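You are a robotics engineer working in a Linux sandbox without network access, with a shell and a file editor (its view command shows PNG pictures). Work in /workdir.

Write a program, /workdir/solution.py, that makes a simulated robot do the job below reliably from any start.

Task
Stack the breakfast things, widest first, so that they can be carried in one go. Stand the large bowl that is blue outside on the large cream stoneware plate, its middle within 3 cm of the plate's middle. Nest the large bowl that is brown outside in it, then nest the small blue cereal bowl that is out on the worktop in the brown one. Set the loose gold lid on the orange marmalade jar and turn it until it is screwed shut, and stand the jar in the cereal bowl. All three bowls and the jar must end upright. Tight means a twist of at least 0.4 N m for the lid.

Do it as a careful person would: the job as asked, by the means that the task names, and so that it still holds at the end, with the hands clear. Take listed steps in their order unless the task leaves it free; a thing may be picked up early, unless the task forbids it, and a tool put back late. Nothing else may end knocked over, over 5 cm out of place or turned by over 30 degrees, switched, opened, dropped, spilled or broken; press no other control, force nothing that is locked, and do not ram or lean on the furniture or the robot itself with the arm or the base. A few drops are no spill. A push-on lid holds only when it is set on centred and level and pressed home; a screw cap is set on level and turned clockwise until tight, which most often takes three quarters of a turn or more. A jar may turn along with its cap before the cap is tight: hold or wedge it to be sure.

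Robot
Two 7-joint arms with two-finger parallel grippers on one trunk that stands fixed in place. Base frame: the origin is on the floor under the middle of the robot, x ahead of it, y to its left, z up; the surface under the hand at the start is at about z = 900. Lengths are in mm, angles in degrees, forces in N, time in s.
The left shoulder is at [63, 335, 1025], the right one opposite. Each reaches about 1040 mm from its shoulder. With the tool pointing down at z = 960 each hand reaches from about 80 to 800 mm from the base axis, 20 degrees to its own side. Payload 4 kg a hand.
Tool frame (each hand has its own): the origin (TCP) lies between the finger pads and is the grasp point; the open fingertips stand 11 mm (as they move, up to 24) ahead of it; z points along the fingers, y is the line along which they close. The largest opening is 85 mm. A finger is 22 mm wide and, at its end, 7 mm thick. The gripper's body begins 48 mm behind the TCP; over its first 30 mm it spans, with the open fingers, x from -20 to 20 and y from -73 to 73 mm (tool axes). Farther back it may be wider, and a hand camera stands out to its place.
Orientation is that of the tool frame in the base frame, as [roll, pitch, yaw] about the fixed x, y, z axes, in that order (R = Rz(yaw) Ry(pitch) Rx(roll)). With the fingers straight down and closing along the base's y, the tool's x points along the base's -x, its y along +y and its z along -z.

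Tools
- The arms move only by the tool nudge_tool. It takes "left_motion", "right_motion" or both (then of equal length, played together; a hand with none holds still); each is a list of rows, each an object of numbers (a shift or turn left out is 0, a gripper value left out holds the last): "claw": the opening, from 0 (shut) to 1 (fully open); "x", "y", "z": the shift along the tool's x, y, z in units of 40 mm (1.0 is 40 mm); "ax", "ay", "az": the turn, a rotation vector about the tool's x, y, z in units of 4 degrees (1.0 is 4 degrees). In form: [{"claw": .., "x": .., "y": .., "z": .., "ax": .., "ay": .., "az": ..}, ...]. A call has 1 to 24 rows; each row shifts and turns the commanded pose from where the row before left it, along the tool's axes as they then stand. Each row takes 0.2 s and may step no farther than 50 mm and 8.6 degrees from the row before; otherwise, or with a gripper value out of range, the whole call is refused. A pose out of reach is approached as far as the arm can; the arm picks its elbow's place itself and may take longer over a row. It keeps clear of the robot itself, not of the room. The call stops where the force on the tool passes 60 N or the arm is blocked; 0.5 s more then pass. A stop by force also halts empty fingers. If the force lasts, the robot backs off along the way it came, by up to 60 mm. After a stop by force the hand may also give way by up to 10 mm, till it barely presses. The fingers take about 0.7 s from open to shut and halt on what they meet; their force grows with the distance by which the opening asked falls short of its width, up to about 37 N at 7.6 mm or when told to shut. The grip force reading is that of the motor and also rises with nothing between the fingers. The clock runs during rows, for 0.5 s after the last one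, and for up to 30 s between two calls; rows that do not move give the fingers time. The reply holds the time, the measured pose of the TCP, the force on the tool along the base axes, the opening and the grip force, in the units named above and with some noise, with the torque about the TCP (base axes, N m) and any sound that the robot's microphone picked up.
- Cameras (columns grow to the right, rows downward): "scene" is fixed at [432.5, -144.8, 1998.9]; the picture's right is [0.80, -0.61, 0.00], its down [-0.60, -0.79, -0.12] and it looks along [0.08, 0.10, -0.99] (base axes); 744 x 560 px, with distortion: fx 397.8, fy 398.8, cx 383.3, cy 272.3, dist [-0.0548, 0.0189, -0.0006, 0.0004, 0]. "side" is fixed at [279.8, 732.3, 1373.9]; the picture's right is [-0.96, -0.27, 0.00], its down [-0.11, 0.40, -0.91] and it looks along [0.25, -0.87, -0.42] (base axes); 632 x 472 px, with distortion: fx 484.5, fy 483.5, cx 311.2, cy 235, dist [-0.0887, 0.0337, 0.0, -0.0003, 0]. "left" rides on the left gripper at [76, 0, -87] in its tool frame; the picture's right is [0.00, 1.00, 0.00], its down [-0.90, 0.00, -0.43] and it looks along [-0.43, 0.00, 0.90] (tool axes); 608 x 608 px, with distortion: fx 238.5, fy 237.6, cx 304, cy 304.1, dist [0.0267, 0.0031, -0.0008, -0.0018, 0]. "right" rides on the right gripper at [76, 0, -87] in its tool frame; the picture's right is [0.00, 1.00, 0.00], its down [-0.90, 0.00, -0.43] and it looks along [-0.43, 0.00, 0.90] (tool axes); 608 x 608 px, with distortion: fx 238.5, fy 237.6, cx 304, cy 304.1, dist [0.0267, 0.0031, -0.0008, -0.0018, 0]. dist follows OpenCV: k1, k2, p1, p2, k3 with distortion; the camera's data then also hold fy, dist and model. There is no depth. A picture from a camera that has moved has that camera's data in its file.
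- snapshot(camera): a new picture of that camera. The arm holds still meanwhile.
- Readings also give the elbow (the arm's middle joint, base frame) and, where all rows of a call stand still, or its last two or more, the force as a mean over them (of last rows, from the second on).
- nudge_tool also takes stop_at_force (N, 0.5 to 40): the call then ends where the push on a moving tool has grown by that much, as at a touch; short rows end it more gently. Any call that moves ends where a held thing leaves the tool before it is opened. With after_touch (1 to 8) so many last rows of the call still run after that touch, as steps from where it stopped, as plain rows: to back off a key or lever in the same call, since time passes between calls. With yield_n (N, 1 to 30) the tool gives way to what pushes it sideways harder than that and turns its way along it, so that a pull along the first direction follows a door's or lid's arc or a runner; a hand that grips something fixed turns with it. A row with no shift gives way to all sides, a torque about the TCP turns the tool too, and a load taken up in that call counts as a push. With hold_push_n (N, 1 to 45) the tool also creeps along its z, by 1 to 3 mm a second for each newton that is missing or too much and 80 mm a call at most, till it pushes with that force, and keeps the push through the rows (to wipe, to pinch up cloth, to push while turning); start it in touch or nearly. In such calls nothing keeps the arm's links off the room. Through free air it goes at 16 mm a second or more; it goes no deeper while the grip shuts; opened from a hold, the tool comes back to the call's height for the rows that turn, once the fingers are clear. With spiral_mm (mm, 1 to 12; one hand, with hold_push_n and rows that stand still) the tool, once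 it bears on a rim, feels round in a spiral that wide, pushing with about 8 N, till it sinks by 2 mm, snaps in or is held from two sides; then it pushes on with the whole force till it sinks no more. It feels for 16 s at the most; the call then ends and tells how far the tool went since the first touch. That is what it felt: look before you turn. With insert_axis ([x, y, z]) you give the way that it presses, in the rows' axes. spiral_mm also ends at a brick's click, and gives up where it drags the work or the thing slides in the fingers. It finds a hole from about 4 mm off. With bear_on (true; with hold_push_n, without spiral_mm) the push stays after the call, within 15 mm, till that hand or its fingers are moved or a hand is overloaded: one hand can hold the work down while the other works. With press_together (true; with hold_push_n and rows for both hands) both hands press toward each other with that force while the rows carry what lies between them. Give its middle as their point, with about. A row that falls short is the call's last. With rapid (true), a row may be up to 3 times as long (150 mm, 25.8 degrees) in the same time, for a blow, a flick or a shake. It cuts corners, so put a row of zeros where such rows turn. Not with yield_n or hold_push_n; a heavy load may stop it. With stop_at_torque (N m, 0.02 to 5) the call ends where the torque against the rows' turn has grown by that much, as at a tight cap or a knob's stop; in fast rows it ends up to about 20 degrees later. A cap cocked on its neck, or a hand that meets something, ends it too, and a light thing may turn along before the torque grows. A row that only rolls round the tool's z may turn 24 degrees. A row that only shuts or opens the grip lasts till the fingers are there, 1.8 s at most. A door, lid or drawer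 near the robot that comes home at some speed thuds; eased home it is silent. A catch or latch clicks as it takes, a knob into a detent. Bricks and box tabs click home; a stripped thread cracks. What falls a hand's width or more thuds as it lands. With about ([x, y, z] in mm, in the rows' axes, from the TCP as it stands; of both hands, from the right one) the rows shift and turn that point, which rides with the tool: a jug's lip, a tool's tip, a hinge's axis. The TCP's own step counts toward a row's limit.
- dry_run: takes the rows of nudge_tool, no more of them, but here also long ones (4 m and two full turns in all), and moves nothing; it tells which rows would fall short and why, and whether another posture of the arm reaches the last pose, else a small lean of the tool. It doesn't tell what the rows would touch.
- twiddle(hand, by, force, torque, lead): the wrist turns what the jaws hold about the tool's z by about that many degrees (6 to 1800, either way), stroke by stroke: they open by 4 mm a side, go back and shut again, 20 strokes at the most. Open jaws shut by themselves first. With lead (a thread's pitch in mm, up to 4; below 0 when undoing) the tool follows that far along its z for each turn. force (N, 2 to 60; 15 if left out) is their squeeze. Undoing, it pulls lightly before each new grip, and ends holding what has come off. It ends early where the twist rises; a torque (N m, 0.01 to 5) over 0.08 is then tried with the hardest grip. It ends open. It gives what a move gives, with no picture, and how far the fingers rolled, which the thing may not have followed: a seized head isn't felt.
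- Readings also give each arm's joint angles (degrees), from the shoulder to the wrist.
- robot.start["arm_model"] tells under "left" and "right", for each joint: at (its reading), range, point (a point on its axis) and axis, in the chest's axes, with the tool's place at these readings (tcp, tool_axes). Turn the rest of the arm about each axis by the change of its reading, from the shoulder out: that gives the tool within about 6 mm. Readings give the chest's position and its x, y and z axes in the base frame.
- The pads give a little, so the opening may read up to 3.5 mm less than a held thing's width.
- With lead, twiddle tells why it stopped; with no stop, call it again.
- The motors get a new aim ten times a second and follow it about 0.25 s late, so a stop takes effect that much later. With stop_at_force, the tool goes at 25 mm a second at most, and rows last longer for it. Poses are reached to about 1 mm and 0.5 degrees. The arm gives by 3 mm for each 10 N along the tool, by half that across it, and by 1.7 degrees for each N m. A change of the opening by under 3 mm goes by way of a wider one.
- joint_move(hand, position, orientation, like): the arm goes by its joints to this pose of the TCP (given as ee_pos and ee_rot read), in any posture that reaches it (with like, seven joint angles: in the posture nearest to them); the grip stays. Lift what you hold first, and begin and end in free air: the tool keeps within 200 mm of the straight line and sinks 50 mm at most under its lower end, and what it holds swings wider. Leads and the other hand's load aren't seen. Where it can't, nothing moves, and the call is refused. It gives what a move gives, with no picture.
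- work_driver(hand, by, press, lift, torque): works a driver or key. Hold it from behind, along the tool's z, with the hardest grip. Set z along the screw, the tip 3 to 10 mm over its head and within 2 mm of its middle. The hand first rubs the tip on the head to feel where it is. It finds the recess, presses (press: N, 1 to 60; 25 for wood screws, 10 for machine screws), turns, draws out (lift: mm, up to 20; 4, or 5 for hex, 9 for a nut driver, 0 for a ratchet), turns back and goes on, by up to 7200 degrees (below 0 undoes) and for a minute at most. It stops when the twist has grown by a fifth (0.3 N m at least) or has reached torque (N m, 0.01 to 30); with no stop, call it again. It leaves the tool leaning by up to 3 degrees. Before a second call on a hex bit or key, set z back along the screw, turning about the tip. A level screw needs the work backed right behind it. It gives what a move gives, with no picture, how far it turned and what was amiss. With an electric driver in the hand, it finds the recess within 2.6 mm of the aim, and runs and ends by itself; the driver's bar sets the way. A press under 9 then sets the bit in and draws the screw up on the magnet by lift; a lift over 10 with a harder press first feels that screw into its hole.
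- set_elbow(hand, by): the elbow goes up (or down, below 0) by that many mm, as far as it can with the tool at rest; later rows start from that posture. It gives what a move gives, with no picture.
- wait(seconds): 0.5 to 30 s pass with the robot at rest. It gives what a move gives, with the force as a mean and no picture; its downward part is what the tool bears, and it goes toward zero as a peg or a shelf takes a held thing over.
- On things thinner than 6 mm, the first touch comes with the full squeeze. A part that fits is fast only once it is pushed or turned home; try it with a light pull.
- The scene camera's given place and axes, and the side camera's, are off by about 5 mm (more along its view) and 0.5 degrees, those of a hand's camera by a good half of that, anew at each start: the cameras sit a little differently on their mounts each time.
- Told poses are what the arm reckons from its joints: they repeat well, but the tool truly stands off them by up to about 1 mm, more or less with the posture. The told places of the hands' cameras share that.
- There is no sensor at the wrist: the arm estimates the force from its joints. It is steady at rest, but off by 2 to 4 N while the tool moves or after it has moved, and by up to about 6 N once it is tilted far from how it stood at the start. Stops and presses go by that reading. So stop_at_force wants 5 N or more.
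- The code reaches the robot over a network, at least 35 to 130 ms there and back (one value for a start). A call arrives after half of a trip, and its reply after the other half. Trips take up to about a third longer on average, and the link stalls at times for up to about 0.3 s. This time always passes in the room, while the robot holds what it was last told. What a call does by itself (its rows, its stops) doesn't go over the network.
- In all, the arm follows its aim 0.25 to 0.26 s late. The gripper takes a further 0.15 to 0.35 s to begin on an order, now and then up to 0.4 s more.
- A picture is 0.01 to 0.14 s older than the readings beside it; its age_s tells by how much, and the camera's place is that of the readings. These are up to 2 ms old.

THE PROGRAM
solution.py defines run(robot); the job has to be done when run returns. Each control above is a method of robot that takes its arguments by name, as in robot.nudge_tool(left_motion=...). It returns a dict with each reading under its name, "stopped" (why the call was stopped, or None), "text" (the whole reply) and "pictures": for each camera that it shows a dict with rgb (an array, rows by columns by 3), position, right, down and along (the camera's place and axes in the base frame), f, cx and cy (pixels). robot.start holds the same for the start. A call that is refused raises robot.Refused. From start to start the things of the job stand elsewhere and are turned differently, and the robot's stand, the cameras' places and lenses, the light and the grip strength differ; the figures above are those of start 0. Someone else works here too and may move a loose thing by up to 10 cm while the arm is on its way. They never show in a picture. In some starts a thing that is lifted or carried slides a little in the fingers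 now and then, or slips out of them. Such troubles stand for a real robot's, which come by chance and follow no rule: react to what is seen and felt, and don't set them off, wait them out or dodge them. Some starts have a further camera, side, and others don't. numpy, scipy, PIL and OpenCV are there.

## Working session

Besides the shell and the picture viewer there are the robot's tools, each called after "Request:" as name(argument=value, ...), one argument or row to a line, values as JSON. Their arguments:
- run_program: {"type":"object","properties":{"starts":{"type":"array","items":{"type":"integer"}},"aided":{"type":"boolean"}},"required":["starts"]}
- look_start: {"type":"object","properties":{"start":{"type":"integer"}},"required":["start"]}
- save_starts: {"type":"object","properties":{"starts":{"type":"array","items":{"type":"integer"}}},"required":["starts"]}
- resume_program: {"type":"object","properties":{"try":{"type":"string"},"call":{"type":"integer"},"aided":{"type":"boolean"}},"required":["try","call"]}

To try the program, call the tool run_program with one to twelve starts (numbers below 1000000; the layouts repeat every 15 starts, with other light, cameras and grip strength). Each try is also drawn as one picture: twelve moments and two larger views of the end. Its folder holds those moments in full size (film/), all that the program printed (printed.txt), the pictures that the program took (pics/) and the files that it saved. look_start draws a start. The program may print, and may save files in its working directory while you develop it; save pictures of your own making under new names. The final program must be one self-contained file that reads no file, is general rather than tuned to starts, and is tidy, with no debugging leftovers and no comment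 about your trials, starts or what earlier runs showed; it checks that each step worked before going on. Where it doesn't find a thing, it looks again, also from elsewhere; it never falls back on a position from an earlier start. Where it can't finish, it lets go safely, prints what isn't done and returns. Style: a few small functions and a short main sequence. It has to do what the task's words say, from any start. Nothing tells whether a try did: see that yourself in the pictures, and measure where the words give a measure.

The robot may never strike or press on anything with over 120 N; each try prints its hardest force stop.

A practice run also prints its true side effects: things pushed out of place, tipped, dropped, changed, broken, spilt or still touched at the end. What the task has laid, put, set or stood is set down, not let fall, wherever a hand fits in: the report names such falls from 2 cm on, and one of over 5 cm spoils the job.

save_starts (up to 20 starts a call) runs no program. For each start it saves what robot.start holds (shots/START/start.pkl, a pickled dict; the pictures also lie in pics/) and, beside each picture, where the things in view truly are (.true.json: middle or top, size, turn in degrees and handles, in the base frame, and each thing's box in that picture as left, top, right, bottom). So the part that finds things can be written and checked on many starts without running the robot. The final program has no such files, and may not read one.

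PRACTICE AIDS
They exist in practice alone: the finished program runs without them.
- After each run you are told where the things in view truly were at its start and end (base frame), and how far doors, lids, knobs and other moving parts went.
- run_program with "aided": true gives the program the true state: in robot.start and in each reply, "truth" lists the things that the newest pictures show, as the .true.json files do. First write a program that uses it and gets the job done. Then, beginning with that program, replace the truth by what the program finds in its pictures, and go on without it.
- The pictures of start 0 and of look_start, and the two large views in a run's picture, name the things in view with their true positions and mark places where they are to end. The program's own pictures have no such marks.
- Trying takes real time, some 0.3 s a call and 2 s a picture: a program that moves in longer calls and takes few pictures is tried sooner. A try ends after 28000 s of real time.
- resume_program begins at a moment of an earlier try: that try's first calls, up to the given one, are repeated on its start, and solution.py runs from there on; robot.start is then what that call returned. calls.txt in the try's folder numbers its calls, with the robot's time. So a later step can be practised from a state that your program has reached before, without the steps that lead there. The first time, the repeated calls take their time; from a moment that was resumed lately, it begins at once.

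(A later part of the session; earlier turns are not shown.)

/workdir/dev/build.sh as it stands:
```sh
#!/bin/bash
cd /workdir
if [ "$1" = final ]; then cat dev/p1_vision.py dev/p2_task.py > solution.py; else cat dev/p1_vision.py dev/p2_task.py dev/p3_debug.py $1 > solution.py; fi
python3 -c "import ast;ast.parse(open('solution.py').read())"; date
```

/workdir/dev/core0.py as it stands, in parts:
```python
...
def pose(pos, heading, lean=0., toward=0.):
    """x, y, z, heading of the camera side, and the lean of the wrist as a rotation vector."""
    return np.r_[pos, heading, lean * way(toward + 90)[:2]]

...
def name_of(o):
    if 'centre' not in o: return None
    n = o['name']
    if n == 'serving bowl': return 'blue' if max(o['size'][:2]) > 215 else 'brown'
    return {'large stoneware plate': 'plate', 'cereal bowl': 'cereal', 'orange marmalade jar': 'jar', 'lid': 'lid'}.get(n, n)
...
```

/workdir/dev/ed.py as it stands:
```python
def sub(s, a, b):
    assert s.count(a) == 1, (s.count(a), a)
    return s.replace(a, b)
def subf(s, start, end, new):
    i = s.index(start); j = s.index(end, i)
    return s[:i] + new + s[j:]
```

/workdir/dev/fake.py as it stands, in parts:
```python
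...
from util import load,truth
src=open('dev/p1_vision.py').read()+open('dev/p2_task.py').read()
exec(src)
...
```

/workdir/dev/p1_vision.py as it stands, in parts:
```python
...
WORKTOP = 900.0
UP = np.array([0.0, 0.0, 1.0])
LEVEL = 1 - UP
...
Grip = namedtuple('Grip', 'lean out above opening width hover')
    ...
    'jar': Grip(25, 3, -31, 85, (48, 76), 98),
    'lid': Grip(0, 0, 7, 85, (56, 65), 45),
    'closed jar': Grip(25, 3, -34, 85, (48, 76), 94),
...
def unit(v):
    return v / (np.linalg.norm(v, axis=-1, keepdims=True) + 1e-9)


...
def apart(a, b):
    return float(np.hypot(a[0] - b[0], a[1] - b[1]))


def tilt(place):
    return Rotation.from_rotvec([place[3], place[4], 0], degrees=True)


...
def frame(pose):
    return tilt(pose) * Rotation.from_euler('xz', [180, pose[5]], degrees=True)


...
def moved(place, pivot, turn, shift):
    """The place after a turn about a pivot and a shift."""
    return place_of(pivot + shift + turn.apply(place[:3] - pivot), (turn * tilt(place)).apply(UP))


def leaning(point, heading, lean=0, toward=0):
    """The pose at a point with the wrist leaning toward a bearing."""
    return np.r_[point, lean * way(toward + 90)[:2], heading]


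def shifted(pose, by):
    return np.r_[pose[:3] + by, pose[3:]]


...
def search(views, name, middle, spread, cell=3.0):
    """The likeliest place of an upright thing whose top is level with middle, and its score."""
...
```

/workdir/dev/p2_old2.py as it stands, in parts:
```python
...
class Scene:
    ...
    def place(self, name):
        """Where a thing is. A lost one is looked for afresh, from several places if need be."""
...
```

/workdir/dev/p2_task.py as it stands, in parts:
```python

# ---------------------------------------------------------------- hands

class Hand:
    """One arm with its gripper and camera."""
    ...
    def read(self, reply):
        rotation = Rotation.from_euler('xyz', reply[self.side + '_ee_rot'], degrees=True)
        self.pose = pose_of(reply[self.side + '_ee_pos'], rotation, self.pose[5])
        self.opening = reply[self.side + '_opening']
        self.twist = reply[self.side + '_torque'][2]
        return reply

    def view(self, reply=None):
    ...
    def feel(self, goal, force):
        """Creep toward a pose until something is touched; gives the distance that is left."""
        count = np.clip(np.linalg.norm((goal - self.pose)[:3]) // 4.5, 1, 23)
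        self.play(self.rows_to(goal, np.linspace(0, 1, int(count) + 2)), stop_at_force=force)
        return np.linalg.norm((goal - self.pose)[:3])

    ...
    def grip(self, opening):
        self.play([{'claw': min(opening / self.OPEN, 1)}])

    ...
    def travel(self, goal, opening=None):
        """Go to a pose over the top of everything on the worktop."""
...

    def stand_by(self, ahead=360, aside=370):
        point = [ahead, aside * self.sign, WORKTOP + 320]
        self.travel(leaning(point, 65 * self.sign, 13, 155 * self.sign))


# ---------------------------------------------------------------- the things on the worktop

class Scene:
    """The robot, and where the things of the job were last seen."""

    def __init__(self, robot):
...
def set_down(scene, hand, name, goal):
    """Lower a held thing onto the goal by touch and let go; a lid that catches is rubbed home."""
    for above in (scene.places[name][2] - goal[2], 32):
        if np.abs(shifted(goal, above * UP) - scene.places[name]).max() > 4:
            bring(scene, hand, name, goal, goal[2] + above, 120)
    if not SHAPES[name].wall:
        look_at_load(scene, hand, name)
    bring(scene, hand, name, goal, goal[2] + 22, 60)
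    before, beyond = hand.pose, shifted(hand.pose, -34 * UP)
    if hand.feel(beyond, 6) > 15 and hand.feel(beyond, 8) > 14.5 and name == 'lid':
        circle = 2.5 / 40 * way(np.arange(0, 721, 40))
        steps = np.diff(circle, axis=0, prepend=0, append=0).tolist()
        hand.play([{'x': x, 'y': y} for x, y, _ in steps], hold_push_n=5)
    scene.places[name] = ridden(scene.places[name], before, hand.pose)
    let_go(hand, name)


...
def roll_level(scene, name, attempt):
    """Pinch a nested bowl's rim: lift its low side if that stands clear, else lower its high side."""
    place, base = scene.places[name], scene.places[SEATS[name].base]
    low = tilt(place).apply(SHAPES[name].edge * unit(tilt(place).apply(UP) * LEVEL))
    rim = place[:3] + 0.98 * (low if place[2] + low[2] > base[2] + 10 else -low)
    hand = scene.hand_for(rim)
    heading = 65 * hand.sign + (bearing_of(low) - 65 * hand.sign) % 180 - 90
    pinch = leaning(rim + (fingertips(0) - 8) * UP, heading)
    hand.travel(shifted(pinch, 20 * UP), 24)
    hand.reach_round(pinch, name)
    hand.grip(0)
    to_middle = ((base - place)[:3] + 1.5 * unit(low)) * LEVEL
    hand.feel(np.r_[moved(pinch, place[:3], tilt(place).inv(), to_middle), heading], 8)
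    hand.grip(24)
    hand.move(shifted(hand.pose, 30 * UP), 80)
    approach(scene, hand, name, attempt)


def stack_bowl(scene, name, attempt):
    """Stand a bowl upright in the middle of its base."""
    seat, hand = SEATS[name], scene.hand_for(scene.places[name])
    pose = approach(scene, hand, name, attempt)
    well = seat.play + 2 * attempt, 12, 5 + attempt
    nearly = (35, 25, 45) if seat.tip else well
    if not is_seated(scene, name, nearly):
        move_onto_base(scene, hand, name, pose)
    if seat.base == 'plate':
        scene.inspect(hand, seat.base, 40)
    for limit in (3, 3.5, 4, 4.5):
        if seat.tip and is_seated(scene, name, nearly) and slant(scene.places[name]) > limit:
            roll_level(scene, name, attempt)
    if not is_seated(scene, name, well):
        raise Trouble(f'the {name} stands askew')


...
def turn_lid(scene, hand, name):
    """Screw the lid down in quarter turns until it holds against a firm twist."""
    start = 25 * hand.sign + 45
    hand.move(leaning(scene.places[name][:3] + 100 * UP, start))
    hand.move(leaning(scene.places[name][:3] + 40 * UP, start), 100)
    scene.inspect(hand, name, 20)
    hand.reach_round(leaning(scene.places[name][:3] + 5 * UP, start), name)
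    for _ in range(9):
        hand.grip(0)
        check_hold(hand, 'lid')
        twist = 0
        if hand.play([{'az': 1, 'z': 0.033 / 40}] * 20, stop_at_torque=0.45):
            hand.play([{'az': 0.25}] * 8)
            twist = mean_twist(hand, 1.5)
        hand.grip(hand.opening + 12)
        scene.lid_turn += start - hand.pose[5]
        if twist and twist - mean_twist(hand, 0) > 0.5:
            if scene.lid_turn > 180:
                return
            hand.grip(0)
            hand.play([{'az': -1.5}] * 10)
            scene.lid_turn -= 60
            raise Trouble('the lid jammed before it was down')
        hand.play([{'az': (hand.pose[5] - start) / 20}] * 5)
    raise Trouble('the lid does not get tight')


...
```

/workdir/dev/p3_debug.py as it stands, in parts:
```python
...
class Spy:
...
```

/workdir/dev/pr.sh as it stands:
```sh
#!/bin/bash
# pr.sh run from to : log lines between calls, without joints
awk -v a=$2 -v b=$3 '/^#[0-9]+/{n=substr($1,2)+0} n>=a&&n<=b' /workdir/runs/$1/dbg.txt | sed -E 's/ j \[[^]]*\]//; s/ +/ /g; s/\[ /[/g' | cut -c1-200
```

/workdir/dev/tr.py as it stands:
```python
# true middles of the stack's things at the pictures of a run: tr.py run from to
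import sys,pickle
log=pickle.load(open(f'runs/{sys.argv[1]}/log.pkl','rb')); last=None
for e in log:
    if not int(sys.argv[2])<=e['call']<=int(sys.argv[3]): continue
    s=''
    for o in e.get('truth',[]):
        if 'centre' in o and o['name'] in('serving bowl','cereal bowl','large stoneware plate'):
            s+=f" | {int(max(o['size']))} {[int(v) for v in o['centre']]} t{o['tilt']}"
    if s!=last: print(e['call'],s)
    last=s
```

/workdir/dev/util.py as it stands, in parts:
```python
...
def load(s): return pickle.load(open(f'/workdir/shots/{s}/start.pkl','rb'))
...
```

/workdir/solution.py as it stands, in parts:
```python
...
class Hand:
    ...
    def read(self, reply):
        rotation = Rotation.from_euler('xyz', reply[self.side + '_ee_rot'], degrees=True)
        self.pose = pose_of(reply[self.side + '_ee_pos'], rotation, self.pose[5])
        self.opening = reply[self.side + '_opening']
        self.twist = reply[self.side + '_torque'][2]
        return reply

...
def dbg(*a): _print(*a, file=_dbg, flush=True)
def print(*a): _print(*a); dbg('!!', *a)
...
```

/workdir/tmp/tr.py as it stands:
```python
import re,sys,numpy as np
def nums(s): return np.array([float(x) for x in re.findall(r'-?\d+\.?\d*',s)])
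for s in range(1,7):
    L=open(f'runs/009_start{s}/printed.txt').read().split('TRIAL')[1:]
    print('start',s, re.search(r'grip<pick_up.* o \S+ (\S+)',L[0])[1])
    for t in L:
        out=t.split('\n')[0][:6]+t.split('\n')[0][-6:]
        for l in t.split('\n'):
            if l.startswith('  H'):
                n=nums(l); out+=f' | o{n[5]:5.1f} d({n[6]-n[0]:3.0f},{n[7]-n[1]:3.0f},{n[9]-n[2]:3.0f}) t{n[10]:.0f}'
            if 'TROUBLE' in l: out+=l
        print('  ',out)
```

```bash
cd /workdir && n=$(grep 'feel<roll_level' runs/025_start31/dbg.txt | head -1 | cut -d' ' -f1 | tr -d '#'); echo $n; dev/pr.sh 025_start31 $((n-7)) $((n+48)) | grep -v ' S \|snap\|move<travel' | cut -c1-170; python3 dev/tr.py 025_start31 $((n-7)) $((n+140)) | cut -c1-200
```

```text
72
#65 101.0 r grip<let_go [352.5 -128.2 1030.9] F [0.1 0.9 0.2] Tz 0.0 o 28.0 0.1 
#66 103.7 r move<let_go [341.3 -136.2 1133.4] F [-0.5 0.3 -0.5] Tz -0.16 o 28.0 0.0 
 M brown bowl [427.6 -62.6 1036.1 -13.9 15.8] -> [427.9 -61.9 1034.8 -15.3 15.4] seen 0.80 match 0.98 n1 TRUE [413 -76 987] top 1037.0 tilt 21 yaw 29.0
#70 107.3 r feel<<genexpr> [360.6 -127.6 1088.6] F [-0.7 -0.1 0.8] Tz 0.2 o 24.0 0.0 
#71 108.5 r grip<roll_level [361.4 -128.7 1087.4] F [0.5 -1.4 0.1] Tz -0.15 o 4.4 36.3 
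#72 111.1 r feel<roll_level [354.5 -133.2 1055. ] F [-0.2 -0.1 2.5] Tz -0.04 o 4.4 35.9 TOUCH 
#73 112.2 r grip<roll_level [354.3 -133.2 1054.4] F [-0.6 -0.7 0.1] Tz 0.02 o 24.0 0.0 
#74 113.4 r move<roll_level [354.2 -133.3 1084.4] F [0.4 -0.5 -0.4] Tz -0.07 o 24.0 0.1 
 M brown bowl [427.9 -61.9 1034.8 -15.3 15.4] -> [428.7 -49. 1036.3 -2.3 4.2] seen 0.79 match 1.00 n1 TRUE [423 -53 986] top 1036.0 tilt 5 yaw 35.0
 M brown bowl [428.7 -49. 1036.3 -2.3 4.2] -> [428.7 -49.6 1036.4 -2.2 4.3] seen 0.84 match 1.00 n1 TRUE [423 -53 986] top 1036.0 tilt 5 yaw 35.0
#85 126.2 r feel<<genexpr> [519. -3.7 1043.9] F [-0.8 -0.6 0.3] Tz 0.12 o 24.0 0.1 
#86 127.5 r grip<roll_level [517.5 -2.9 1044.8] F [-2.7 1.1 0.7] Tz -0.09 o 4.8 36.6 
#87 128.9 r feel<roll_level [520.2 -15.4 1051.9] F [-1.9 3.4 -0.3] Tz -0.4 o 5.2 36.5 
#88 130.0 r grip<roll_level [521.6 -16.2 1051.9] F [-1. 0.4 -0.1] Tz 0.02 o 24.0 0.1 
#89 131.2 r move<roll_level [521. -15.5 1081.5] F [-0.7 0.1 -1.1] Tz -0.1 o 24.0 0.1 
 M brown bowl [428.7 -49.6 1036.4 -2.2 4.3] -> [435.8 -60. 1036.6 -2.6 5. ] seen 0.83 match 1.00 n1 TRUE [430 -64 986] top 1036.0 tilt 6 yaw 36.0
 M brown bowl [435.8 -60. 1036.6 -2.6 5. ] -> [435.9 -60. 1036.4 -2.6 5. ] seen 0.84 match 1.00 n1 TRUE [430 -64 986] top 1036.0 tilt 6 yaw 36.0
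#99 142.6 r feel<<genexpr> [525.9 -13.5 1042.6] F [-1.1 1.1 0.4] Tz 0.1 o 24.0 0.0 
#100 143.9 r grip<roll_level [524.9 -13.4 1043.2] F [-2.2 1. 0.9] Tz -0.13 o 4.8 36.6 
#101 145.1 r feel<roll_level [520.8 -14.7 1052.5] F [1.5 1.7 0.5] Tz -0.34 o 4.8 36.4 
#102 146.2 r grip<roll_level [520.6 -15. 1052.2] F [-0.3 0.4 0. ] Tz -0.16 o 24.0 0.0 
#103 147.4 r move<roll_level [519.7 -14.4 1082.6] F [-0.7 0.4 -0.3] Tz -0.22 o 24.0 0.0 
 M brown bowl [435.9 -60. 1036.4 -2.6 5. ] -> [437.3 -60.5 1036.7 -3. 5.5] seen 0.83 match 1.00 n1 TRUE [431 -64 986] top 1036.0 tilt 6 yaw 37.0
#111 157.8 r feel<<genexpr> [526.1 -12. 1041.3] F [-0.5 0.7 1.3] Tz 0.14 o 24.0 0.1 
#112 159.1 r grip<roll_level [524.8 -11.2 1042.4] F [-3. -1.2 2.3] Tz -0.1 o 4.8 36.6 
#113 160.3 r feel<roll_level [519.6 -12.7 1051.8] F [2.7 -0.9 0.8] Tz -0.12 o 5.2 36.6 
#114 161.4 r grip<roll_level [518.3 -12.1 1051.8] F [0. -1. 0.1] Tz -0.07 o 24.0 0.1 
#115 162.6 r move<roll_level [518.5 -11.8 1082.7] F [-0.8 -0.4 -0.8] Tz -0.16 o 24.0 0.1 
 M brown bowl [437.3 -60.5 1036.7 -3. 5.5] -> [438.7 -61.3 1036.4 -3.4 5.6] seen 0.83 match 1.00 n1 TRUE [432 -66 986] top 1036.0 tilt 7 yaw 39.0
!! Trouble: the brown bowl stands askew
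#120 167.9 r grip<let_go [314.5 -103.6 1094.3] F [-1. -0.5 2.2] Tz 0.11 o 56.8 0.0 
67  | 220 [428, -61, 958] t0 | 279 [427, -60, 912] t0 | 210 [413, -76, 987] t21 | 150 [793, 174, 934] t0
78  | 220 [428, -50, 958] t0 | 279 [427, -60, 912] t0 | 210 [423, -53, 986] t5 | 150 [793, 174, 934] t0
93  | 220 [434, -61, 958] t0 | 279 [427, -60, 912] t0 | 210 [430, -64, 986] t6 | 150 [793, 174, 934] t0
107  | 220 [436, -61, 958] t0 | 279 [427, -60, 912] t0 | 210 [431, -64, 986] t6 | 150 [793, 174, 934] t0
119  | 220 [438, -62, 958] t0 | 279 [427, -60, 912] t0 | 210 [432, -66, 986] t7 | 150 [793, 174, 934] t0
139  | 220 [440, -62, 958] t0 | 279 [427, -60, 912] t0 | 210 [433, -67, 986] t7 | 150 [793, 174, 934] t0
151  | 220 [442, -63, 958] t0 | 279 [427, -60, 912] t0 | 210 [435, -69, 986] t9 | 150 [793, 174, 934] t0
163  | 220 [441, -60, 958] t0 | 279 [427, -60, 912] t0 | 210 [433, -67, 986] t11 | 150 [793, 174, 934] t0
175  | 220 [436, -53, 958] t0 | 279 [427, -60, 912] t0 | 210 [426, -55, 986] t11 | 150 [793, 174, 934] t0
196  | 220 [438, -52, 958] t0 | 279 [427, -60, 912] t0 | 210 [429, -53, 986] t7 | 150 [793, 174, 934] t0
208  | 220 [438, -64, 958] t0 | 279 [427, -60, 912] t0 | 210 [428, -65, 986] t8 | 150 [793, 174, 934] t0
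```

```bash
cd /workdir && awk '/^#[0-9]+/{n=substr($1,2)+0} n>=417&&n<=454' runs/025_start31/dbg.txt | grep ' r ' | sed -E 's/ +/ /g; s/\[ /[/g; s/ F \[[^]]*\] Tz [^ ]*//' | cut -c1-300; echo; grep 'steady_jar' runs/025_start46/dbg.txt | sed -E 's/ +/ /g; s/\[ /[/g; s/ F \[[^]]*\] Tz [^ ]*//' | cut -c1-200
```

```text
#420 559.5 r move<travel [300.4 -49.8 1199.8] o 84.8 0.1 j [173, -25, 89, 70, 26, 108, -50] 
#421 560.5 r move<travel [300.3 -49.6 1199.8] o 84.8 0.0 j [172, -25, 89, 71, 26, 108, -50] 
#422 564.0 r move<steady_jar [374.5 136. 1130.2] o 84.8 0.0 j [139, 37, 88, 116, 60, 9, -104] right hand out of reach, approached as far as the arm can: row 13 (row 13: the arm would meet the robot's body; short by 8.0 mm and 3.0 degrees)
#425 571.4 r move<travel [362. -370. 1217.6] o 84.8 0.0 j [124, 10, 155, 84, -16, 97, -37] 
#434 591.1 r move<travel [300.4 -49.6 1198.8] o 84.8 0.2 j [175, -18, 104, 70, 18, 105, -42] 
#435 592.0 r move<travel [300.3 -49.7 1199.9] o 84.8 0.1 j [173, -17, 103, 71, 18, 104, -40] 
#436 595.2 r move<steady_jar [373.8 136. 1130.7] o 84.8 0.1 j [139, 37, 88, 116, 62, 9, -105] right hand out of reach, approached as far as the arm can: row 13 (row 13: the arm would meet the robot's body; short by 8.0 mm and 3.0 degrees)
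#439 602.5 r move<travel [358.1 -369.4 1218.9] o 84.8 0.0 j [124, 11, 155, 84, -15, 98, -37] 
#449 625.1 r move<travel [300. -49.8 1200.2] o 84.8 0.0 j [174, -18, 103, 70, 18, 105, -41] 
#450 626.0 r move<travel [300.1 -50.1 1200.2] o 84.8 0.0 j [174, -18, 103, 70, 18, 105, -41] 
#451 633.0 r move<steady_jar [379. 151.5 1125.3] o 84.8 0.1 j [120, 24, 51, 118, 101, 37, -140] 
#452 639.3 r move<steady_jar [380.2 151.7 964.6] o 84.8 0.0 j [57, 48, -36, 123, 122, 90, -154] 
#454 640.4 r move<steady_jar [392.8 158.9 961.9] o 84.8 0.1 j [56, 49, -36, 121, 124, 89, -152] 

#156 229.4 r move<steady_jar [441.7 217.8 1124.1] o 84.7 0.0 j [73, 27, -3, 102, 106, 52, -129] 
#157 232.6 r move<steady_jar [442. 217. 964.8] o 84.7 0.0 j [73, 45, -3, 109, 121, 62, -156] 
#159 233.8 r move<steady_jar [453.5 224.6 962.1] o 84.7 0.1 j [72, 46, -2, 107, 122, 61, -155] 
#161 238.6 r grip<steady_jar [501.2 246.3 947.9] o 71.3 33.3 j [69, 50, -1, 100, 126, 57, -155] 
```

```bash
cd /workdir && grep -A18 'def roll_level' dev/p2_old3.py | sed -n 3,16p; for r in runs/018_start7/solution.py runs/018_start7/*.py; do [ -f $r ] && grep -A16 'def roll_level' $r | tail -6; done; python3 - <<'EOF'
import re,glob,numpy as np
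for run in sorted(glob.glob('runs/0[12][158]_*')):
    try: L=open(run+'/dbg.txt').read().split('\n')
    except: continue
    J={'l':[],'r':[]}
    for l in L:
        m=re.match(r'#(\d+) \S+ ([lr]) .* j (\[.*?\])',l)
        if m: J[m[2]].append(eval(m[3]))
    o=run[5:]
    for h in 'lr':
        if J[h]: a=np.array(J[h]); o+=f" {h}: j1 {a[:,0].min()}..{a[:,0].max()} j3 {a[:,2].min()}..{a[:,2].max()} j7 {a[:,6].min()}"
    if run[5:8] in('021','025'): print(o)
EOF
grep ' r ' runs/025_start31/dbg.txt | sed -E 's/ +/ /g; s/\[ /[/g; s/ F \[[^]]*\] Tz [^ ]*//' | awk -F'j \\[' '{split($2,a,","); if (a[1]-p>25||p-a[1]>25) print prev "\n" $0; p=a[1]; prev=$0}' | cut -c1-130 | sed -n 1,40p
```

```text
    hand.feel(np.r_[moved(pinch, place[:3], tilt(place).inv(), 0), heading], 8)
    hand.grip(24)
    hand.move(shifted(hand.pose, 30 * UP), 80)
    approach(scene, hand, name, attempt)


    hand.feel(np.r_[moved(pinch, place[:3], tilt(place).inv(), 0), heading], 8)
    hand.grip(24)
    hand.move(shifted(hand.pose, 30 * UP), 80)
    approach(scene, hand, name, attempt)


021_start20 l: j1 -34..104 j3 -72..145 j7 -154 r: j1 -50..86 j3 -83..67 j7 -155
021_start21 l: j1 -35..64 j3 -67..86 j7 -139 r: j1 8..84 j3 -32..69 j7 -160
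021_start22 l: j1 -31..63 j3 -67..84 j7 -149 r: j1 7..84 j3 -30..75 j7 -160
021_start23 l: j1 -8..87 j3 -51..88 j7 -153 r: j1 -4..72 j3 -35..54 j7 -160
021_start24 l: j1 -53..69 j3 -70..89 j7 -156 r: j1 -2..85 j3 -64..71 j7 -159
021_start25 l: j1 -33..81 j3 -71..94 j7 -153 r: j1 -27..85 j3 -69..65 j7 -158
021_start26 l: j1 -17..70 j3 -62..85 j7 -170 r: j1 -8..67 j3 -30..61 j7 -163
021_start27 l: j1 -39..83 j3 -89..94 j7 -127 r: j1 -48..82 j3 -78..66 j7 -157
025_start28 l: j1 -56..56 j3 -37..80 j7 -94 r: j1 -2..101 j3 -23..50 j7 -160
025_start29 l: j1 -87..70 j3 -131..75 j7 -115 r: j1 -2..75 j3 -39..65 j7 -162
025_start30 l: j1 -114..26 j3 -129..-11 j7 -138 r: j1 -9..16 j3 -41..44 j7 -120
025_start31 l: j1 -71..64 j3 -122..61 j7 -113 r: j1 -28..175 j3 -64..155 j7 -174
025_start32 l: j1 -64..64 j3 -49..76 j7 -97 r: j1 -3..102 j3 -26..50 j7 -162
025_start33 l: j1 -72..113 j3 -118..152 j7 -133 r: j1 -10..79 j3 -43..68 j7 -159
025_start34 l: j1 -44..68 j3 -50..80 j7 -143 r: j1 1..77 j3 -24..57 j7 -160
025_start36 l: j1 -1..102 j3 -25..87 j7 -162 r: j1 -4..70 j3 -38..62 j7 -158
025_start46 l: j1 -38..68 j3 -53..79 j7 -138 r: j1 -6..74 j3 -45..62 j7 -156
025_start64 l: j1 -25..73 j3 -26..77 j7 -119 r: j1 -9..73 j3 -29..49 j7 -158
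025_start69 l: j1 -36..68 j3 -69..87 j7 -156 r: j1 3..88 j3 -57..71 j7 -160
025_start70 l: j1 -60..82 j3 -101..90 j7 -112 r: j1 -8..88 j3 -57..70 j7 -159
#164 223.8 r move<travel [313.1 -56.9 1110.2] o 46.0 0.1 j [14, 7, -56, 95, 28, 80, -165] 
#165 226.1 r move<travel [364.7 -121.4 1110.4] o 24.0 0.0 j [-13, 16, -62, 85, 14, 88, -100] 
#172 235.3 r move<travel [351.2 -123.8 1109.9] o 24.0 0.1 j [-28, 1, -63, 95, 0, 75, -85] 
#173 237.8 r move<travel [313.5 -51.6 1109.5] o 46.0 0.0 j [18, 10, -55, 92, 30, 84, -167] 
#317 419.1 r move<travel [315.6 -66.9 1110.2] o 46.0 0.1 j [100, -3, 41, 100, 18, 73, -153] 
#318 422.1 r move<travel [537. -86. 1112.] o 24.0 0.0 j [48, 36, 48, 52, -26, 101, -111] 
#325 432.1 r move<travel [527.8 -76.7 1109.5] o 24.0 0.0 j [57, 30, 50, 62, -20, 89, -114] 
#326 434.4 r move<travel [308.9 -70.1 1111.3] o 46.0 0.1 j [106, -6, 40, 103, 24, 73, -161] 
#344 454.4 r move<travel [359.4 -369.9 1220.7] o 46.0 0.1 j [99, -39, 45, 84, 35, 109, -106] 
#420 559.5 r move<travel [300.4 -49.8 1199.8] o 84.8 0.1 j [173, -25, 89, 70, 26, 108, -50] 
#421 560.5 r move<travel [300.3 -49.6 1199.8] o 84.8 0.0 j [172, -25, 89, 71, 26, 108, -50] 
#422 564.0 r move<steady_jar [374.5 136. 1130.2] o 84.8 0.0 j [139, 37, 88, 116, 60, 9, -104] right hand out of reach, approached 
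#425 571.4 r move<travel [362. -370. 1217.6] o 84.8 0.0 j [124, 10, 155, 84, -16, 97, -37] 
#434 591.1 r move<travel [300.4 -49.6 1198.8] o 84.8 0.2 j [175, -18, 104, 70, 18, 105, -42] 
#435 592.0 r move<travel [300.3 -49.7 1199.9] o 84.8 0.1 j [173, -17, 103, 71, 18, 104, -40] 
#436 595.2 r move<steady_jar [373.8 136. 1130.7] o 84.8 0.1 j [139, 37, 88, 116, 62, 9, -105] right hand out of reach, approached 
#439 602.5 r move<travel [358.1 -369.4 1218.9] o 84.8 0.0 j [124, 11, 155, 84, -15, 98, -37] 
#449 625.1 r move<travel [300. -49.8 1200.2] o 84.8 0.0 j [174, -18, 103, 70, 18, 105, -41] 
#450 626.0 r move<travel [300.1 -50.1 1200.2] o 84.8 0.0 j [174, -18, 103, 70, 18, 105, -41] 
#451 633.0 r move<steady_jar [379. 151.5 1125.3] o 84.8 0.1 j [120, 24, 51, 118, 101, 37, -140] 
#451 633.0 r move<steady_jar [379. 151.5 1125.3] o 84.8 0.1 j [120, 24, 51, 118, 101, 37, -140] 
#452 639.3 r move<steady_jar [380.2 151.7 964.6] o 84.8 0.0 j [57, 48, -36, 123, 122, 90, -154] 
```

```bash
cd /workdir && cat runs/02[15]_*/dbg.txt | grep -E 'move<travel \[ ?3(59|60|58|61)\.[0-9 ]* +-?3(69|70|68|71)\.[0-9 ]* +12(19|20|18|21)' | sed -E 's/.* j \[//; s/\].*//' | awk -F, '{print int($1/20)*20, ($2>0?"+":"-")}' | sort -n | uniq -c | tr '\n' ';'; python3 - <<'EOF'
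import sys; sys.path.insert(0,'dev')
from ed import *
s=open('dev/p2_task.py').read()
s=sub(s,"""        self.twist = reply[self.side + '_torque'][2]
""","""        self.twist = reply[self.side + '_torque'][2]
        self.joints = reply[self.side + '_joint angles']
""")
s=subf(s,"    def stand_by(self","\n\n# ------",'''    def stand_by(self, ahead=360, aside=370):
        """Wait at the hand's own side, and unwind the shoulder there if it has crept round."""
        point = [ahead, aside * self.sign, WORKTOP + 320]
        self.travel(leaning(point, 65 * self.sign, 13, 155 * self.sign))
        if abs(self.joints[0]) > 60:
            angles = frame(self.pose).as_euler('xyz', degrees=True).tolist()
            with suppress(self.robot.Refused):
                self.read(self.robot.joint_move(hand=self.side, position=point, orientation=angles,
                                                like=[0, 0, 0, 90, 0, 90, -65]))
''')
open('dev/p2_task.py','w').write(s)
EOF
cat > dev/x1.py <<'EOF'

def run(robot):
    robot = Spy(robot); h = Hand(robot, 'right')
    print(h.pose, h.joints)
    h.pose[5] = (h.pose[5] + 180) % 360 - 180
    h.stand_by(); print(robot.last['text'][:900])
    h.stand_by(480, 220); print(h.joints)
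    h.stand_by(300, 480); print(h.joints)
    h.stand_by(); print(h.joints)
EOF
dev/build.sh dev/x1.py
```

```text
      4 -80 +;      3 -80 -;      1 -60 -;      1 -40 -;      2 -20 -;     78 0 -;      7 20 -;      5 40 -;      2 60 +;     13 60 -;      4 80 -;      1 120 +;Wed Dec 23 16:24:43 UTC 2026
```

Request:
resume_program(
  try="025_start31",
  call=425,
  aided=true,
)

```text
start 31: the program ran to its end; ended at 585 s after 4 calls; force stops 0; side effects: none; picture: runs/027_start31/film.png
truly, at the start (base frame, mm): serving bowl middle [457.0, 231.0, 950.0], turned -91.0 degrees; large stoneware plate middle [427.0, -60.0, 912.0], turned 85.0 degrees; serving bowl middle [411.0, -441.0, 950.0], turned 9.0 degrees; serving bowl top [457.0, 231.0, 908.0], turned -91.0 degrees; cereal bowl middle [793.0, 174.0, 934.0], turned -88.0 degrees; serving bowl brown top [411.0, -441.0, 908.0], turned 9.0 degrees; orange marmalade jar middle [630.0, 40.0, 951.0], turned -90.0 degrees; dirty bowl top [793.0, 174.0, 908.0], turned -88.0 degrees; mug middle [400.0, 432.0, 947.0], turned -90.0 degrees; lid middle [630.0, 180.0, 907.0], turned -90.0 degrees
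truly, at the end (base frame, mm): serving bowl middle [432.0, -63.0, 958.0], turned -101.0 degrees; large stoneware plate middle [427.0, -60.0, 912.0], turned 85.0 degrees; serving bowl middle [431.0, -63.0, 980.0], turned 60.0 degrees; serving bowl top [432.0, -63.0, 916.0], turned -101.0 degrees; cereal bowl middle [430.0, -63.0, 972.0], turned -110.0 degrees; serving bowl brown top [430.0, -63.0, 938.0], turned 60.0 degrees; orange marmalade jar middle [447.0, 183.0, 951.0], turned -91.0 degrees; dirty bowl top [430.0, -62.0, 946.0], turned -110.0 degrees; lid middle [447.0, 183.0, 1002.0], turned -89.0 degrees; mug middle [400.0, 432.0, 947.0], turned -90.0 degrees; sink plug middle [580.0, 495.0, 914.0], turned -90.0 degrees; sponge middle [702.0, 413.0, 916.0]; notepad middle [597.0, -420.0, 904.0], turned -90.0 degrees; steel scourer middle [750.0, 328.0, 916.0]; mug middle [625.0, -590.0, 947.0], turned -120.0 degrees
truly, parts that move: spray bottle trigger turns from 0 (shut) to 20 (open) degrees: -0 at the start, -0 to -0 on the way, -0 at the end; washing-up liquid flip lid turns from 0 (shut) to 150 (open) degrees: -0 at the start, -0 to -0 on the way, -0 at the end
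[ 361.8 -370.1 1217.6    6.1  -11.7  -64.7] [124.5, 10.0, 155.0, 84.2, -15.5, 97.4, -37.1]
time_s: 578.5
left_ee_pos: [389.3, 337.7, 1109.6]
left_ee_rot: [-179.8, -20.0, -69.9]
left_contact_force: [-2.1, 1.0, -0.2]
left_torque: [-0.24, -0.45, 0.17]
left_opening: 85.2
left_finger_force: 0.0
left_joint angles: [-53.7, 1.0, -33.8, 97.4, -19.6, 82.0, 92.7]
left_elbow: [57.1, 336.9, 1445.9]
right_ee_pos: [360.3, -370.5, 1220.4]
right_ee_rot: [-166.9, 0.6, -64.7]
right_contact_force: [-1.0, 0.2, 0.0]
right_torque: [0.03, -0.15, -0.15]
right_opening: 84.8
right_finger_force: 0.1
right_joint angles: [-4.4, -7.9, 10.3, 83.1, -7.5, 95.0, -51.3]
right_elbow: [3.2, -331.0, 1442.0]
chest position: [-0.0, -0.1, 1024.6]
chest axes: [[1.0, 0.0, 0.0], [0.0, 1.0, 0.0], [0.0, 0.0, 1.0]]
[9.1, 8.7, -4.4, 66.6, -2.1, 92.1, -78.4]
[-13.6, -9.3, 25.2, 83.5, -7.8, 98.6, -28.1]
[-6.7, -8.2, 7.7, 83.4, -7.2, 94.7, -51.6]
```

```bash
cd /workdir && cat > dev/rolls.py <<'EOF'
import sys,re,glob,pickle,numpy as np
sys.path.insert(0,'dev'); from util import name_of
for run in sorted(glob.glob('runs/'+sys.argv[1])):
    try: L=open(run+'/dbg.txt').read().split('\n'); log=pickle.load(open(run+'/log.pkl','rb'))
    except: continue
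    T=[(e['call'],{name_of(o):o for o in e.get('truth') or [] if name_of(o)}) for e in log]
    out=run[5:]; k=0
    for i,l in enumerate(L):
        if 'feel<roll_level' in l and k<4:
            k+=1
            c=int(l.split()[0][1:]); P=lambda s:np.array([float(x) for x in re.search(r'\[(.*?)\]',s)[1].split()])
            d=P(l)-P(L[i-1])
            try:
                a=[t for n,t in T if n<c and 'brown' in t and 'blue' in t][-1]; b=[t for n,t in T if n>c and 'brown' in t and 'blue' in t][0]
            except IndexError: continue
            out+=f" | {a['brown']['tilt']}z{a['brown']['centre'][2]:.0f}>{b['brown']['tilt']}z{b['brown']['centre'][2]:.0f}{'!' if 'TOUCH' in l else ''} d{d.round().astype(int).tolist()} blue{(np.array(b['blue']['centre'])-a['blue']['centre'])[:2].astype(int).tolist()}".replace(', ',',')
    if k: print(out)
EOF
python3 dev/rolls.py '01[5-8]*'; echo; python3 dev/rolls.py '02[15]*'
```

```text
017_start10 | 12z987>4z987 d[-4,-3,-20] blue[0,0] | 4z987>4z987 d[0,0,3] blue[-3,2] | 4z987>1z987 d[1,0,4] blue[2,-3]
017_start11 | 15z988>4z987 d[-3,-4,-23] blue[4,-4]
017_start13 | 20z988>16z987 d[-8,-6,-32] blue[0,0] | 16z987>3z987 d[-7,-4,-25] blue[-1,0]
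017_start3 | 22z987>3z980 d[-7,-7,-37] blue[0,2]
017_start5 | 23z987>1z984 d[-10,-8,-38] blue[1,0]
017_start6 | 21z987>1z987 d[-9,-6,-33] blue[-1,3]
018_start10 | 15z984>1z980 d[-6,-3,-26] blue[3,2]
018_start11 | 16z985>2z980 d[-6,-5,-27] blue[-1,2]
018_start12 | 21z986>2z987! d[-8,-7,-32] blue[2,3]
018_start14 | 19z985>6z984! d[-9,-3,-27] blue[0,3] | 6z984>1z982 d[-2,-1,7] blue[-1,-1]
018_start2 | 24z987>3z987 d[-10,-6,-36] blue[1,8]
018_start7 | 16z987>10z986 d[-5,-5,-24] blue[-6,5] | 10z986>1z987 d[-2,-2,-14] blue[1,2]

021_start20 | 23z987>3z980 d[-6,-4,-39] blue[-4,8]
021_start21 | 17z985>2z980 d[-5,-3,-30] blue[1,2]
021_start22 | 20z987>0z987 d[-5,-2,-32] blue[-1,7]
021_start23 | 16z985>1z980 d[-1,1,-29] blue[4,9]
021_start24 | 23z988>0z987 d[-6,-5,-36] blue[4,0]
021_start25 | 19z986>1z985 d[-6,-2,-29] blue[1,6]
021_start26 | 17z985>2z980 d[-7,-4,-31] blue[0,5]
021_start27 | 21z985>1z980 d[-5,-5,-38] blue[1,5]
025_start28 | 17z984>2z981 d[-5,-4,-29] blue[3,0]
025_start29 | 21z987>1z987! d[-6,-4,-32] blue[-1,2]
025_start30 | 23z987>3z980 d[-7,-6,-37] blue[-1,8]
025_start31 | 21z987>5z986! d[-7,-4,-32] blue[0,11] | 5z986>6z986 d[3,-12,7] blue[6,-11] | 6z986>6z986 d[-4,-1,9] blue[2,0] | 6z986>7z986 d[-5,-2,9] blue[2,-1]
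025_start32 | 20z987>1z986 d[-1,1,-30] blue[-4,8]
025_start33 | 14z984>1z981 d[-5,-2,-24] blue[0,3]
025_start34 | 15z986>2z984 d[-2,-2,-24] blue[1,0]
025_start36 | 23z987>1z986 d[-7,-6,-38] blue[4,5]
025_start46 | 16z984>1z981 d[-8,-4,-29] blue[-1,6]
025_start64 | 15z984>2z980 d[-6,-4,-26] blue[0,3]
025_start69 | 23z987>0z987 d[-5,-6,-37] blue[7,4]
025_start70 | 14z984>1z981 d[-8,-3,-24] blue[-3,6]
```

```bash
cd /workdir && python3 - <<'EOF'
import sys; sys.path.insert(0,'dev')
from ed import *
s=open('dev/p2_task.py').read()
s=sub(s,"""    to_middle = ((base - place)[:3] + 1.5 * unit(low)) * LEVEL
    hand.feel(np.r_[moved(pinch, place[:3], tilt(place).inv(), to_middle), heading], 8)
""","""    shift = 2 * unit(rim - place[:3]) + ((base - place)[:3] if apart(base, place) > 12 else 0)
    hand.feel(np.r_[moved(pinch, place[:3], tilt(place).inv(), shift * LEVEL), heading], 8)
""")
open('dev/p2_task.py','w').write(s)
EOF
cat > dev/x1.py <<'EOF'

def resumed(robot, places):
    sc = Scene.__new__(Scene); sc.robot = robot; sc.hands = [Hand(robot, 'left'), Hand(robot, 'right')]
    for h in sc.hands: h.pose[5] = (h.pose[5] - 45 * h.sign + 180) % 360 - 180 + 45 * h.sign
    sc.places = {k: np.array(v, float) for k, v in places.items()}; sc.homes = {}; sc.lid_turn = 0; sc.lost = set()
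    return sc
def run(robot):
    sc = resumed(Spy(robot), {'plate': [427, -60, 924, 0, 0], 'blue bowl': [433, -58, 1008, 0, 0], 'brown bowl': [437, -60, 1036, -3, 5]})
    h = sc.hands[1]; h.grip(85); h.view()
    stack_bowl(sc, 'brown bowl', 0)
EOF
dev/build.sh dev/x1.py
```

```text
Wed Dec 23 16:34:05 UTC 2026
```

Request:
resume_program(
  try="025_start31",
  call=118,
  aided=true,
)

```text
start 31: the program ran to its end; ended at 184 s after 16 calls; force stops 0; side effects: none; picture: runs/028_start31/film.png
truly, at the start (base frame, mm): serving bowl middle [457.0, 231.0, 950.0], turned -91.0 degrees; large stoneware plate middle [427.0, -60.0, 912.0], turned 85.0 degrees; serving bowl middle [411.0, -441.0, 950.0], turned 9.0 degrees; serving bowl top [457.0, 231.0, 908.0], turned -91.0 degrees; cereal bowl middle [793.0, 174.0, 934.0], turned -88.0 degrees; serving bowl brown top [411.0, -441.0, 908.0], turned 9.0 degrees; orange marmalade jar middle [630.0, 40.0, 951.0], turned -90.0 degrees; dirty bowl top [793.0, 174.0, 908.0], turned -88.0 degrees; mug middle [400.0, 432.0, 947.0], turned -90.0 degrees; lid middle [630.0, 180.0, 907.0], turned -90.0 degrees
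truly, at the end (base frame, mm): serving bowl middle [442.0, -64.0, 958.0], turned -126.0 degrees; large stoneware plate middle [427.0, -60.0, 912.0], turned 85.0 degrees; serving bowl middle [442.0, -64.0, 986.0], turned 40.0 degrees; serving bowl top [442.0, -64.0, 916.0], turned -126.0 degrees; cereal bowl middle [793.0, 174.0, 934.0], turned -88.0 degrees; serving bowl brown top [441.0, -65.0, 944.0], turned 40.0 degrees; orange marmalade jar middle [630.0, 40.0, 951.0], turned -90.0 degrees; dirty bowl top [793.0, 174.0, 908.0], turned -88.0 degrees; mug middle [400.0, 432.0, 947.0], turned -90.0 degrees; sink plug middle [580.0, 495.0, 914.0], turned -90.0 degrees
truly, parts that move: spray bottle trigger turns from 0 (shut) to 20 (open) degrees: -0 at the start, -0 to -0 on the way, -0 at the end; washing-up liquid flip lid turns from 0 (shut) to 150 (open) degrees: -0 at the start, -0 to -0 on the way, -0 at the end
```

```bash
cd /workdir && dev/pr.sh 028_start31 0 20 | grep -v ' S \|snap\|move<travel' | cut -c1-170
```

```text
#1 167.9 r grip<run [314.2 -103.8 1094.3] F [-0.9 -0.6 1.9] Tz 0.09 o 84.8 0.0 
 M brown bowl [437. -60. 1036. -3. 5.] -> [437.6 -61.6 1035.8 -3.4 5.6] seen 0.84 match 1.00 n1 TRUE [432 -66 986] top 1036.0 tilt 7 yaw 39.0
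#8 175.2 r feel<<genexpr> [523.6 -8.2 1039.6] F [-1.7 -0.3 0.4] Tz 0.2 o 24.0 0.1 
#9 176.3 r grip<roll_level [522.5 -7.7 1041.2] F [-3.8 1.3 2. ] Tz -0.1 o 5.2 36.8 
#10 177.7 r feel<roll_level [524.8 -9. 1050.3] F [-3.4 1.2 -2.1] Tz -0.46 o 5.2 37.2 
#11 179.0 r grip<roll_level [525. -10. 1051.3] F [-1.3 -0.6 0.3] Tz -0.03 o 24.0 0.1 
#12 180.2 r move<roll_level [525.4 -10. 1081.1] F [-1.3 -1.3 -0.8] Tz -0.1 o 24.0 0.0 
 M brown bowl [437.6 -61.6 1035.8 -3.4 5.6] -> [442.3 -62.7 1035.4 -0.9 0.1] seen 0.84 match 1.00 n1 TRUE [442 -64 986] top 1036.0 tilt 1 yaw 40.0
```

```bash
cd /workdir && python3 - <<'EOF'
import sys; sys.path.insert(0,'dev')
from ed import *
s=open('dev/p2_task.py').read()
s=sub(s,"""    before, beyond = hand.pose, shifted(hand.pose, -34 * UP)
    if hand.feel(beyond, 6) > 15 and hand.feel(beyond, 8) > 14.5 and name == 'lid':
""","""    spare = 4.5 if name == 'lid' else 12  # a lid that is pushed far up the pads can jam on them
    before, beyond = hand.pose, shifted(hand.pose, -(22 + spare) * UP)
    if all(hand.feel(beyond, force) > spare + 2.7 for force in (6, 8)) and name == 'lid':
""")
s=sub(s,"leaning(scene.places[name][:3] + 5 * UP, start)","leaning(scene.places[name][:3] + 7 * UP, start)")
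s=sub(s,"for limit in (3, 3.5, 4, 4.5):","for limit in (3.5, 4, 4.5, 5):")
open('dev/p2_task.py','w').write(s)
s=open('dev/p1_vision.py').read()
s=sub(s,"Grip(0, 0, 7, 85","Grip(0, 0, 8.5, 85")
open('dev/p1_vision.py','w').write(s)
EOF
grep -h -B3 'grip<pick_up.* o 6[01]\.' runs/02[15]_*/dbg.txt | grep 'M lid' | sed -E 's/.*-> \[ *[0-9.]+ +[-0-9.]+ +([0-9.]+).*top ([0-9.]+).*/\1 \2/' | awk '{printf "%.1f ", $1-$2}'; echo; grep -h -A3 'move<turn_lid' runs/02[15]_*/dbg.txt | grep 'M closed' | sed -E 's/.*-> \[ *[0-9.]+ +[-0-9.]+ +([0-9.]+).*top ([0-9.]+).*/\1 \2/' | awk '{printf "%.1f ", $1-$2}'; echo; python3 dev/fake.py 0 && dev/build.sh
```

```text
0.2 0.8 -1.7 -0.6 0.6 -0.2 2.9 -0.2 0.1 0.8 0.3 2.7 -2.3 -2.2 -1.2 -2.4 -1.6 1.0 0.4 0.2 -1.0 1.2 1.2 0.1 -1.5 -0.5 
-0.7 0.6 -0.3 -1.8 1.1 -0.8 2.3 0.9 -0.2 0.0 1.4 0.0 -0.6 -0.3 0.3 0.2 -1.1 -0.5 -0.9 
Trouble: the lid sits askew on the jar
Trouble: the lid sits askew on the jar
Trouble: the lid sits askew on the jar
Trouble: the lid sits askew on the jar
Trouble: the lid sits askew on the jar
Trouble: the lid sits askew on the jar
Trouble: the lid sits askew on the jar
Not done: set the lid on the jar; screw the lid tight; stand the jar in the cereal bowl
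0 time 381 calls 231 pics 79
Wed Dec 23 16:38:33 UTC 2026
```

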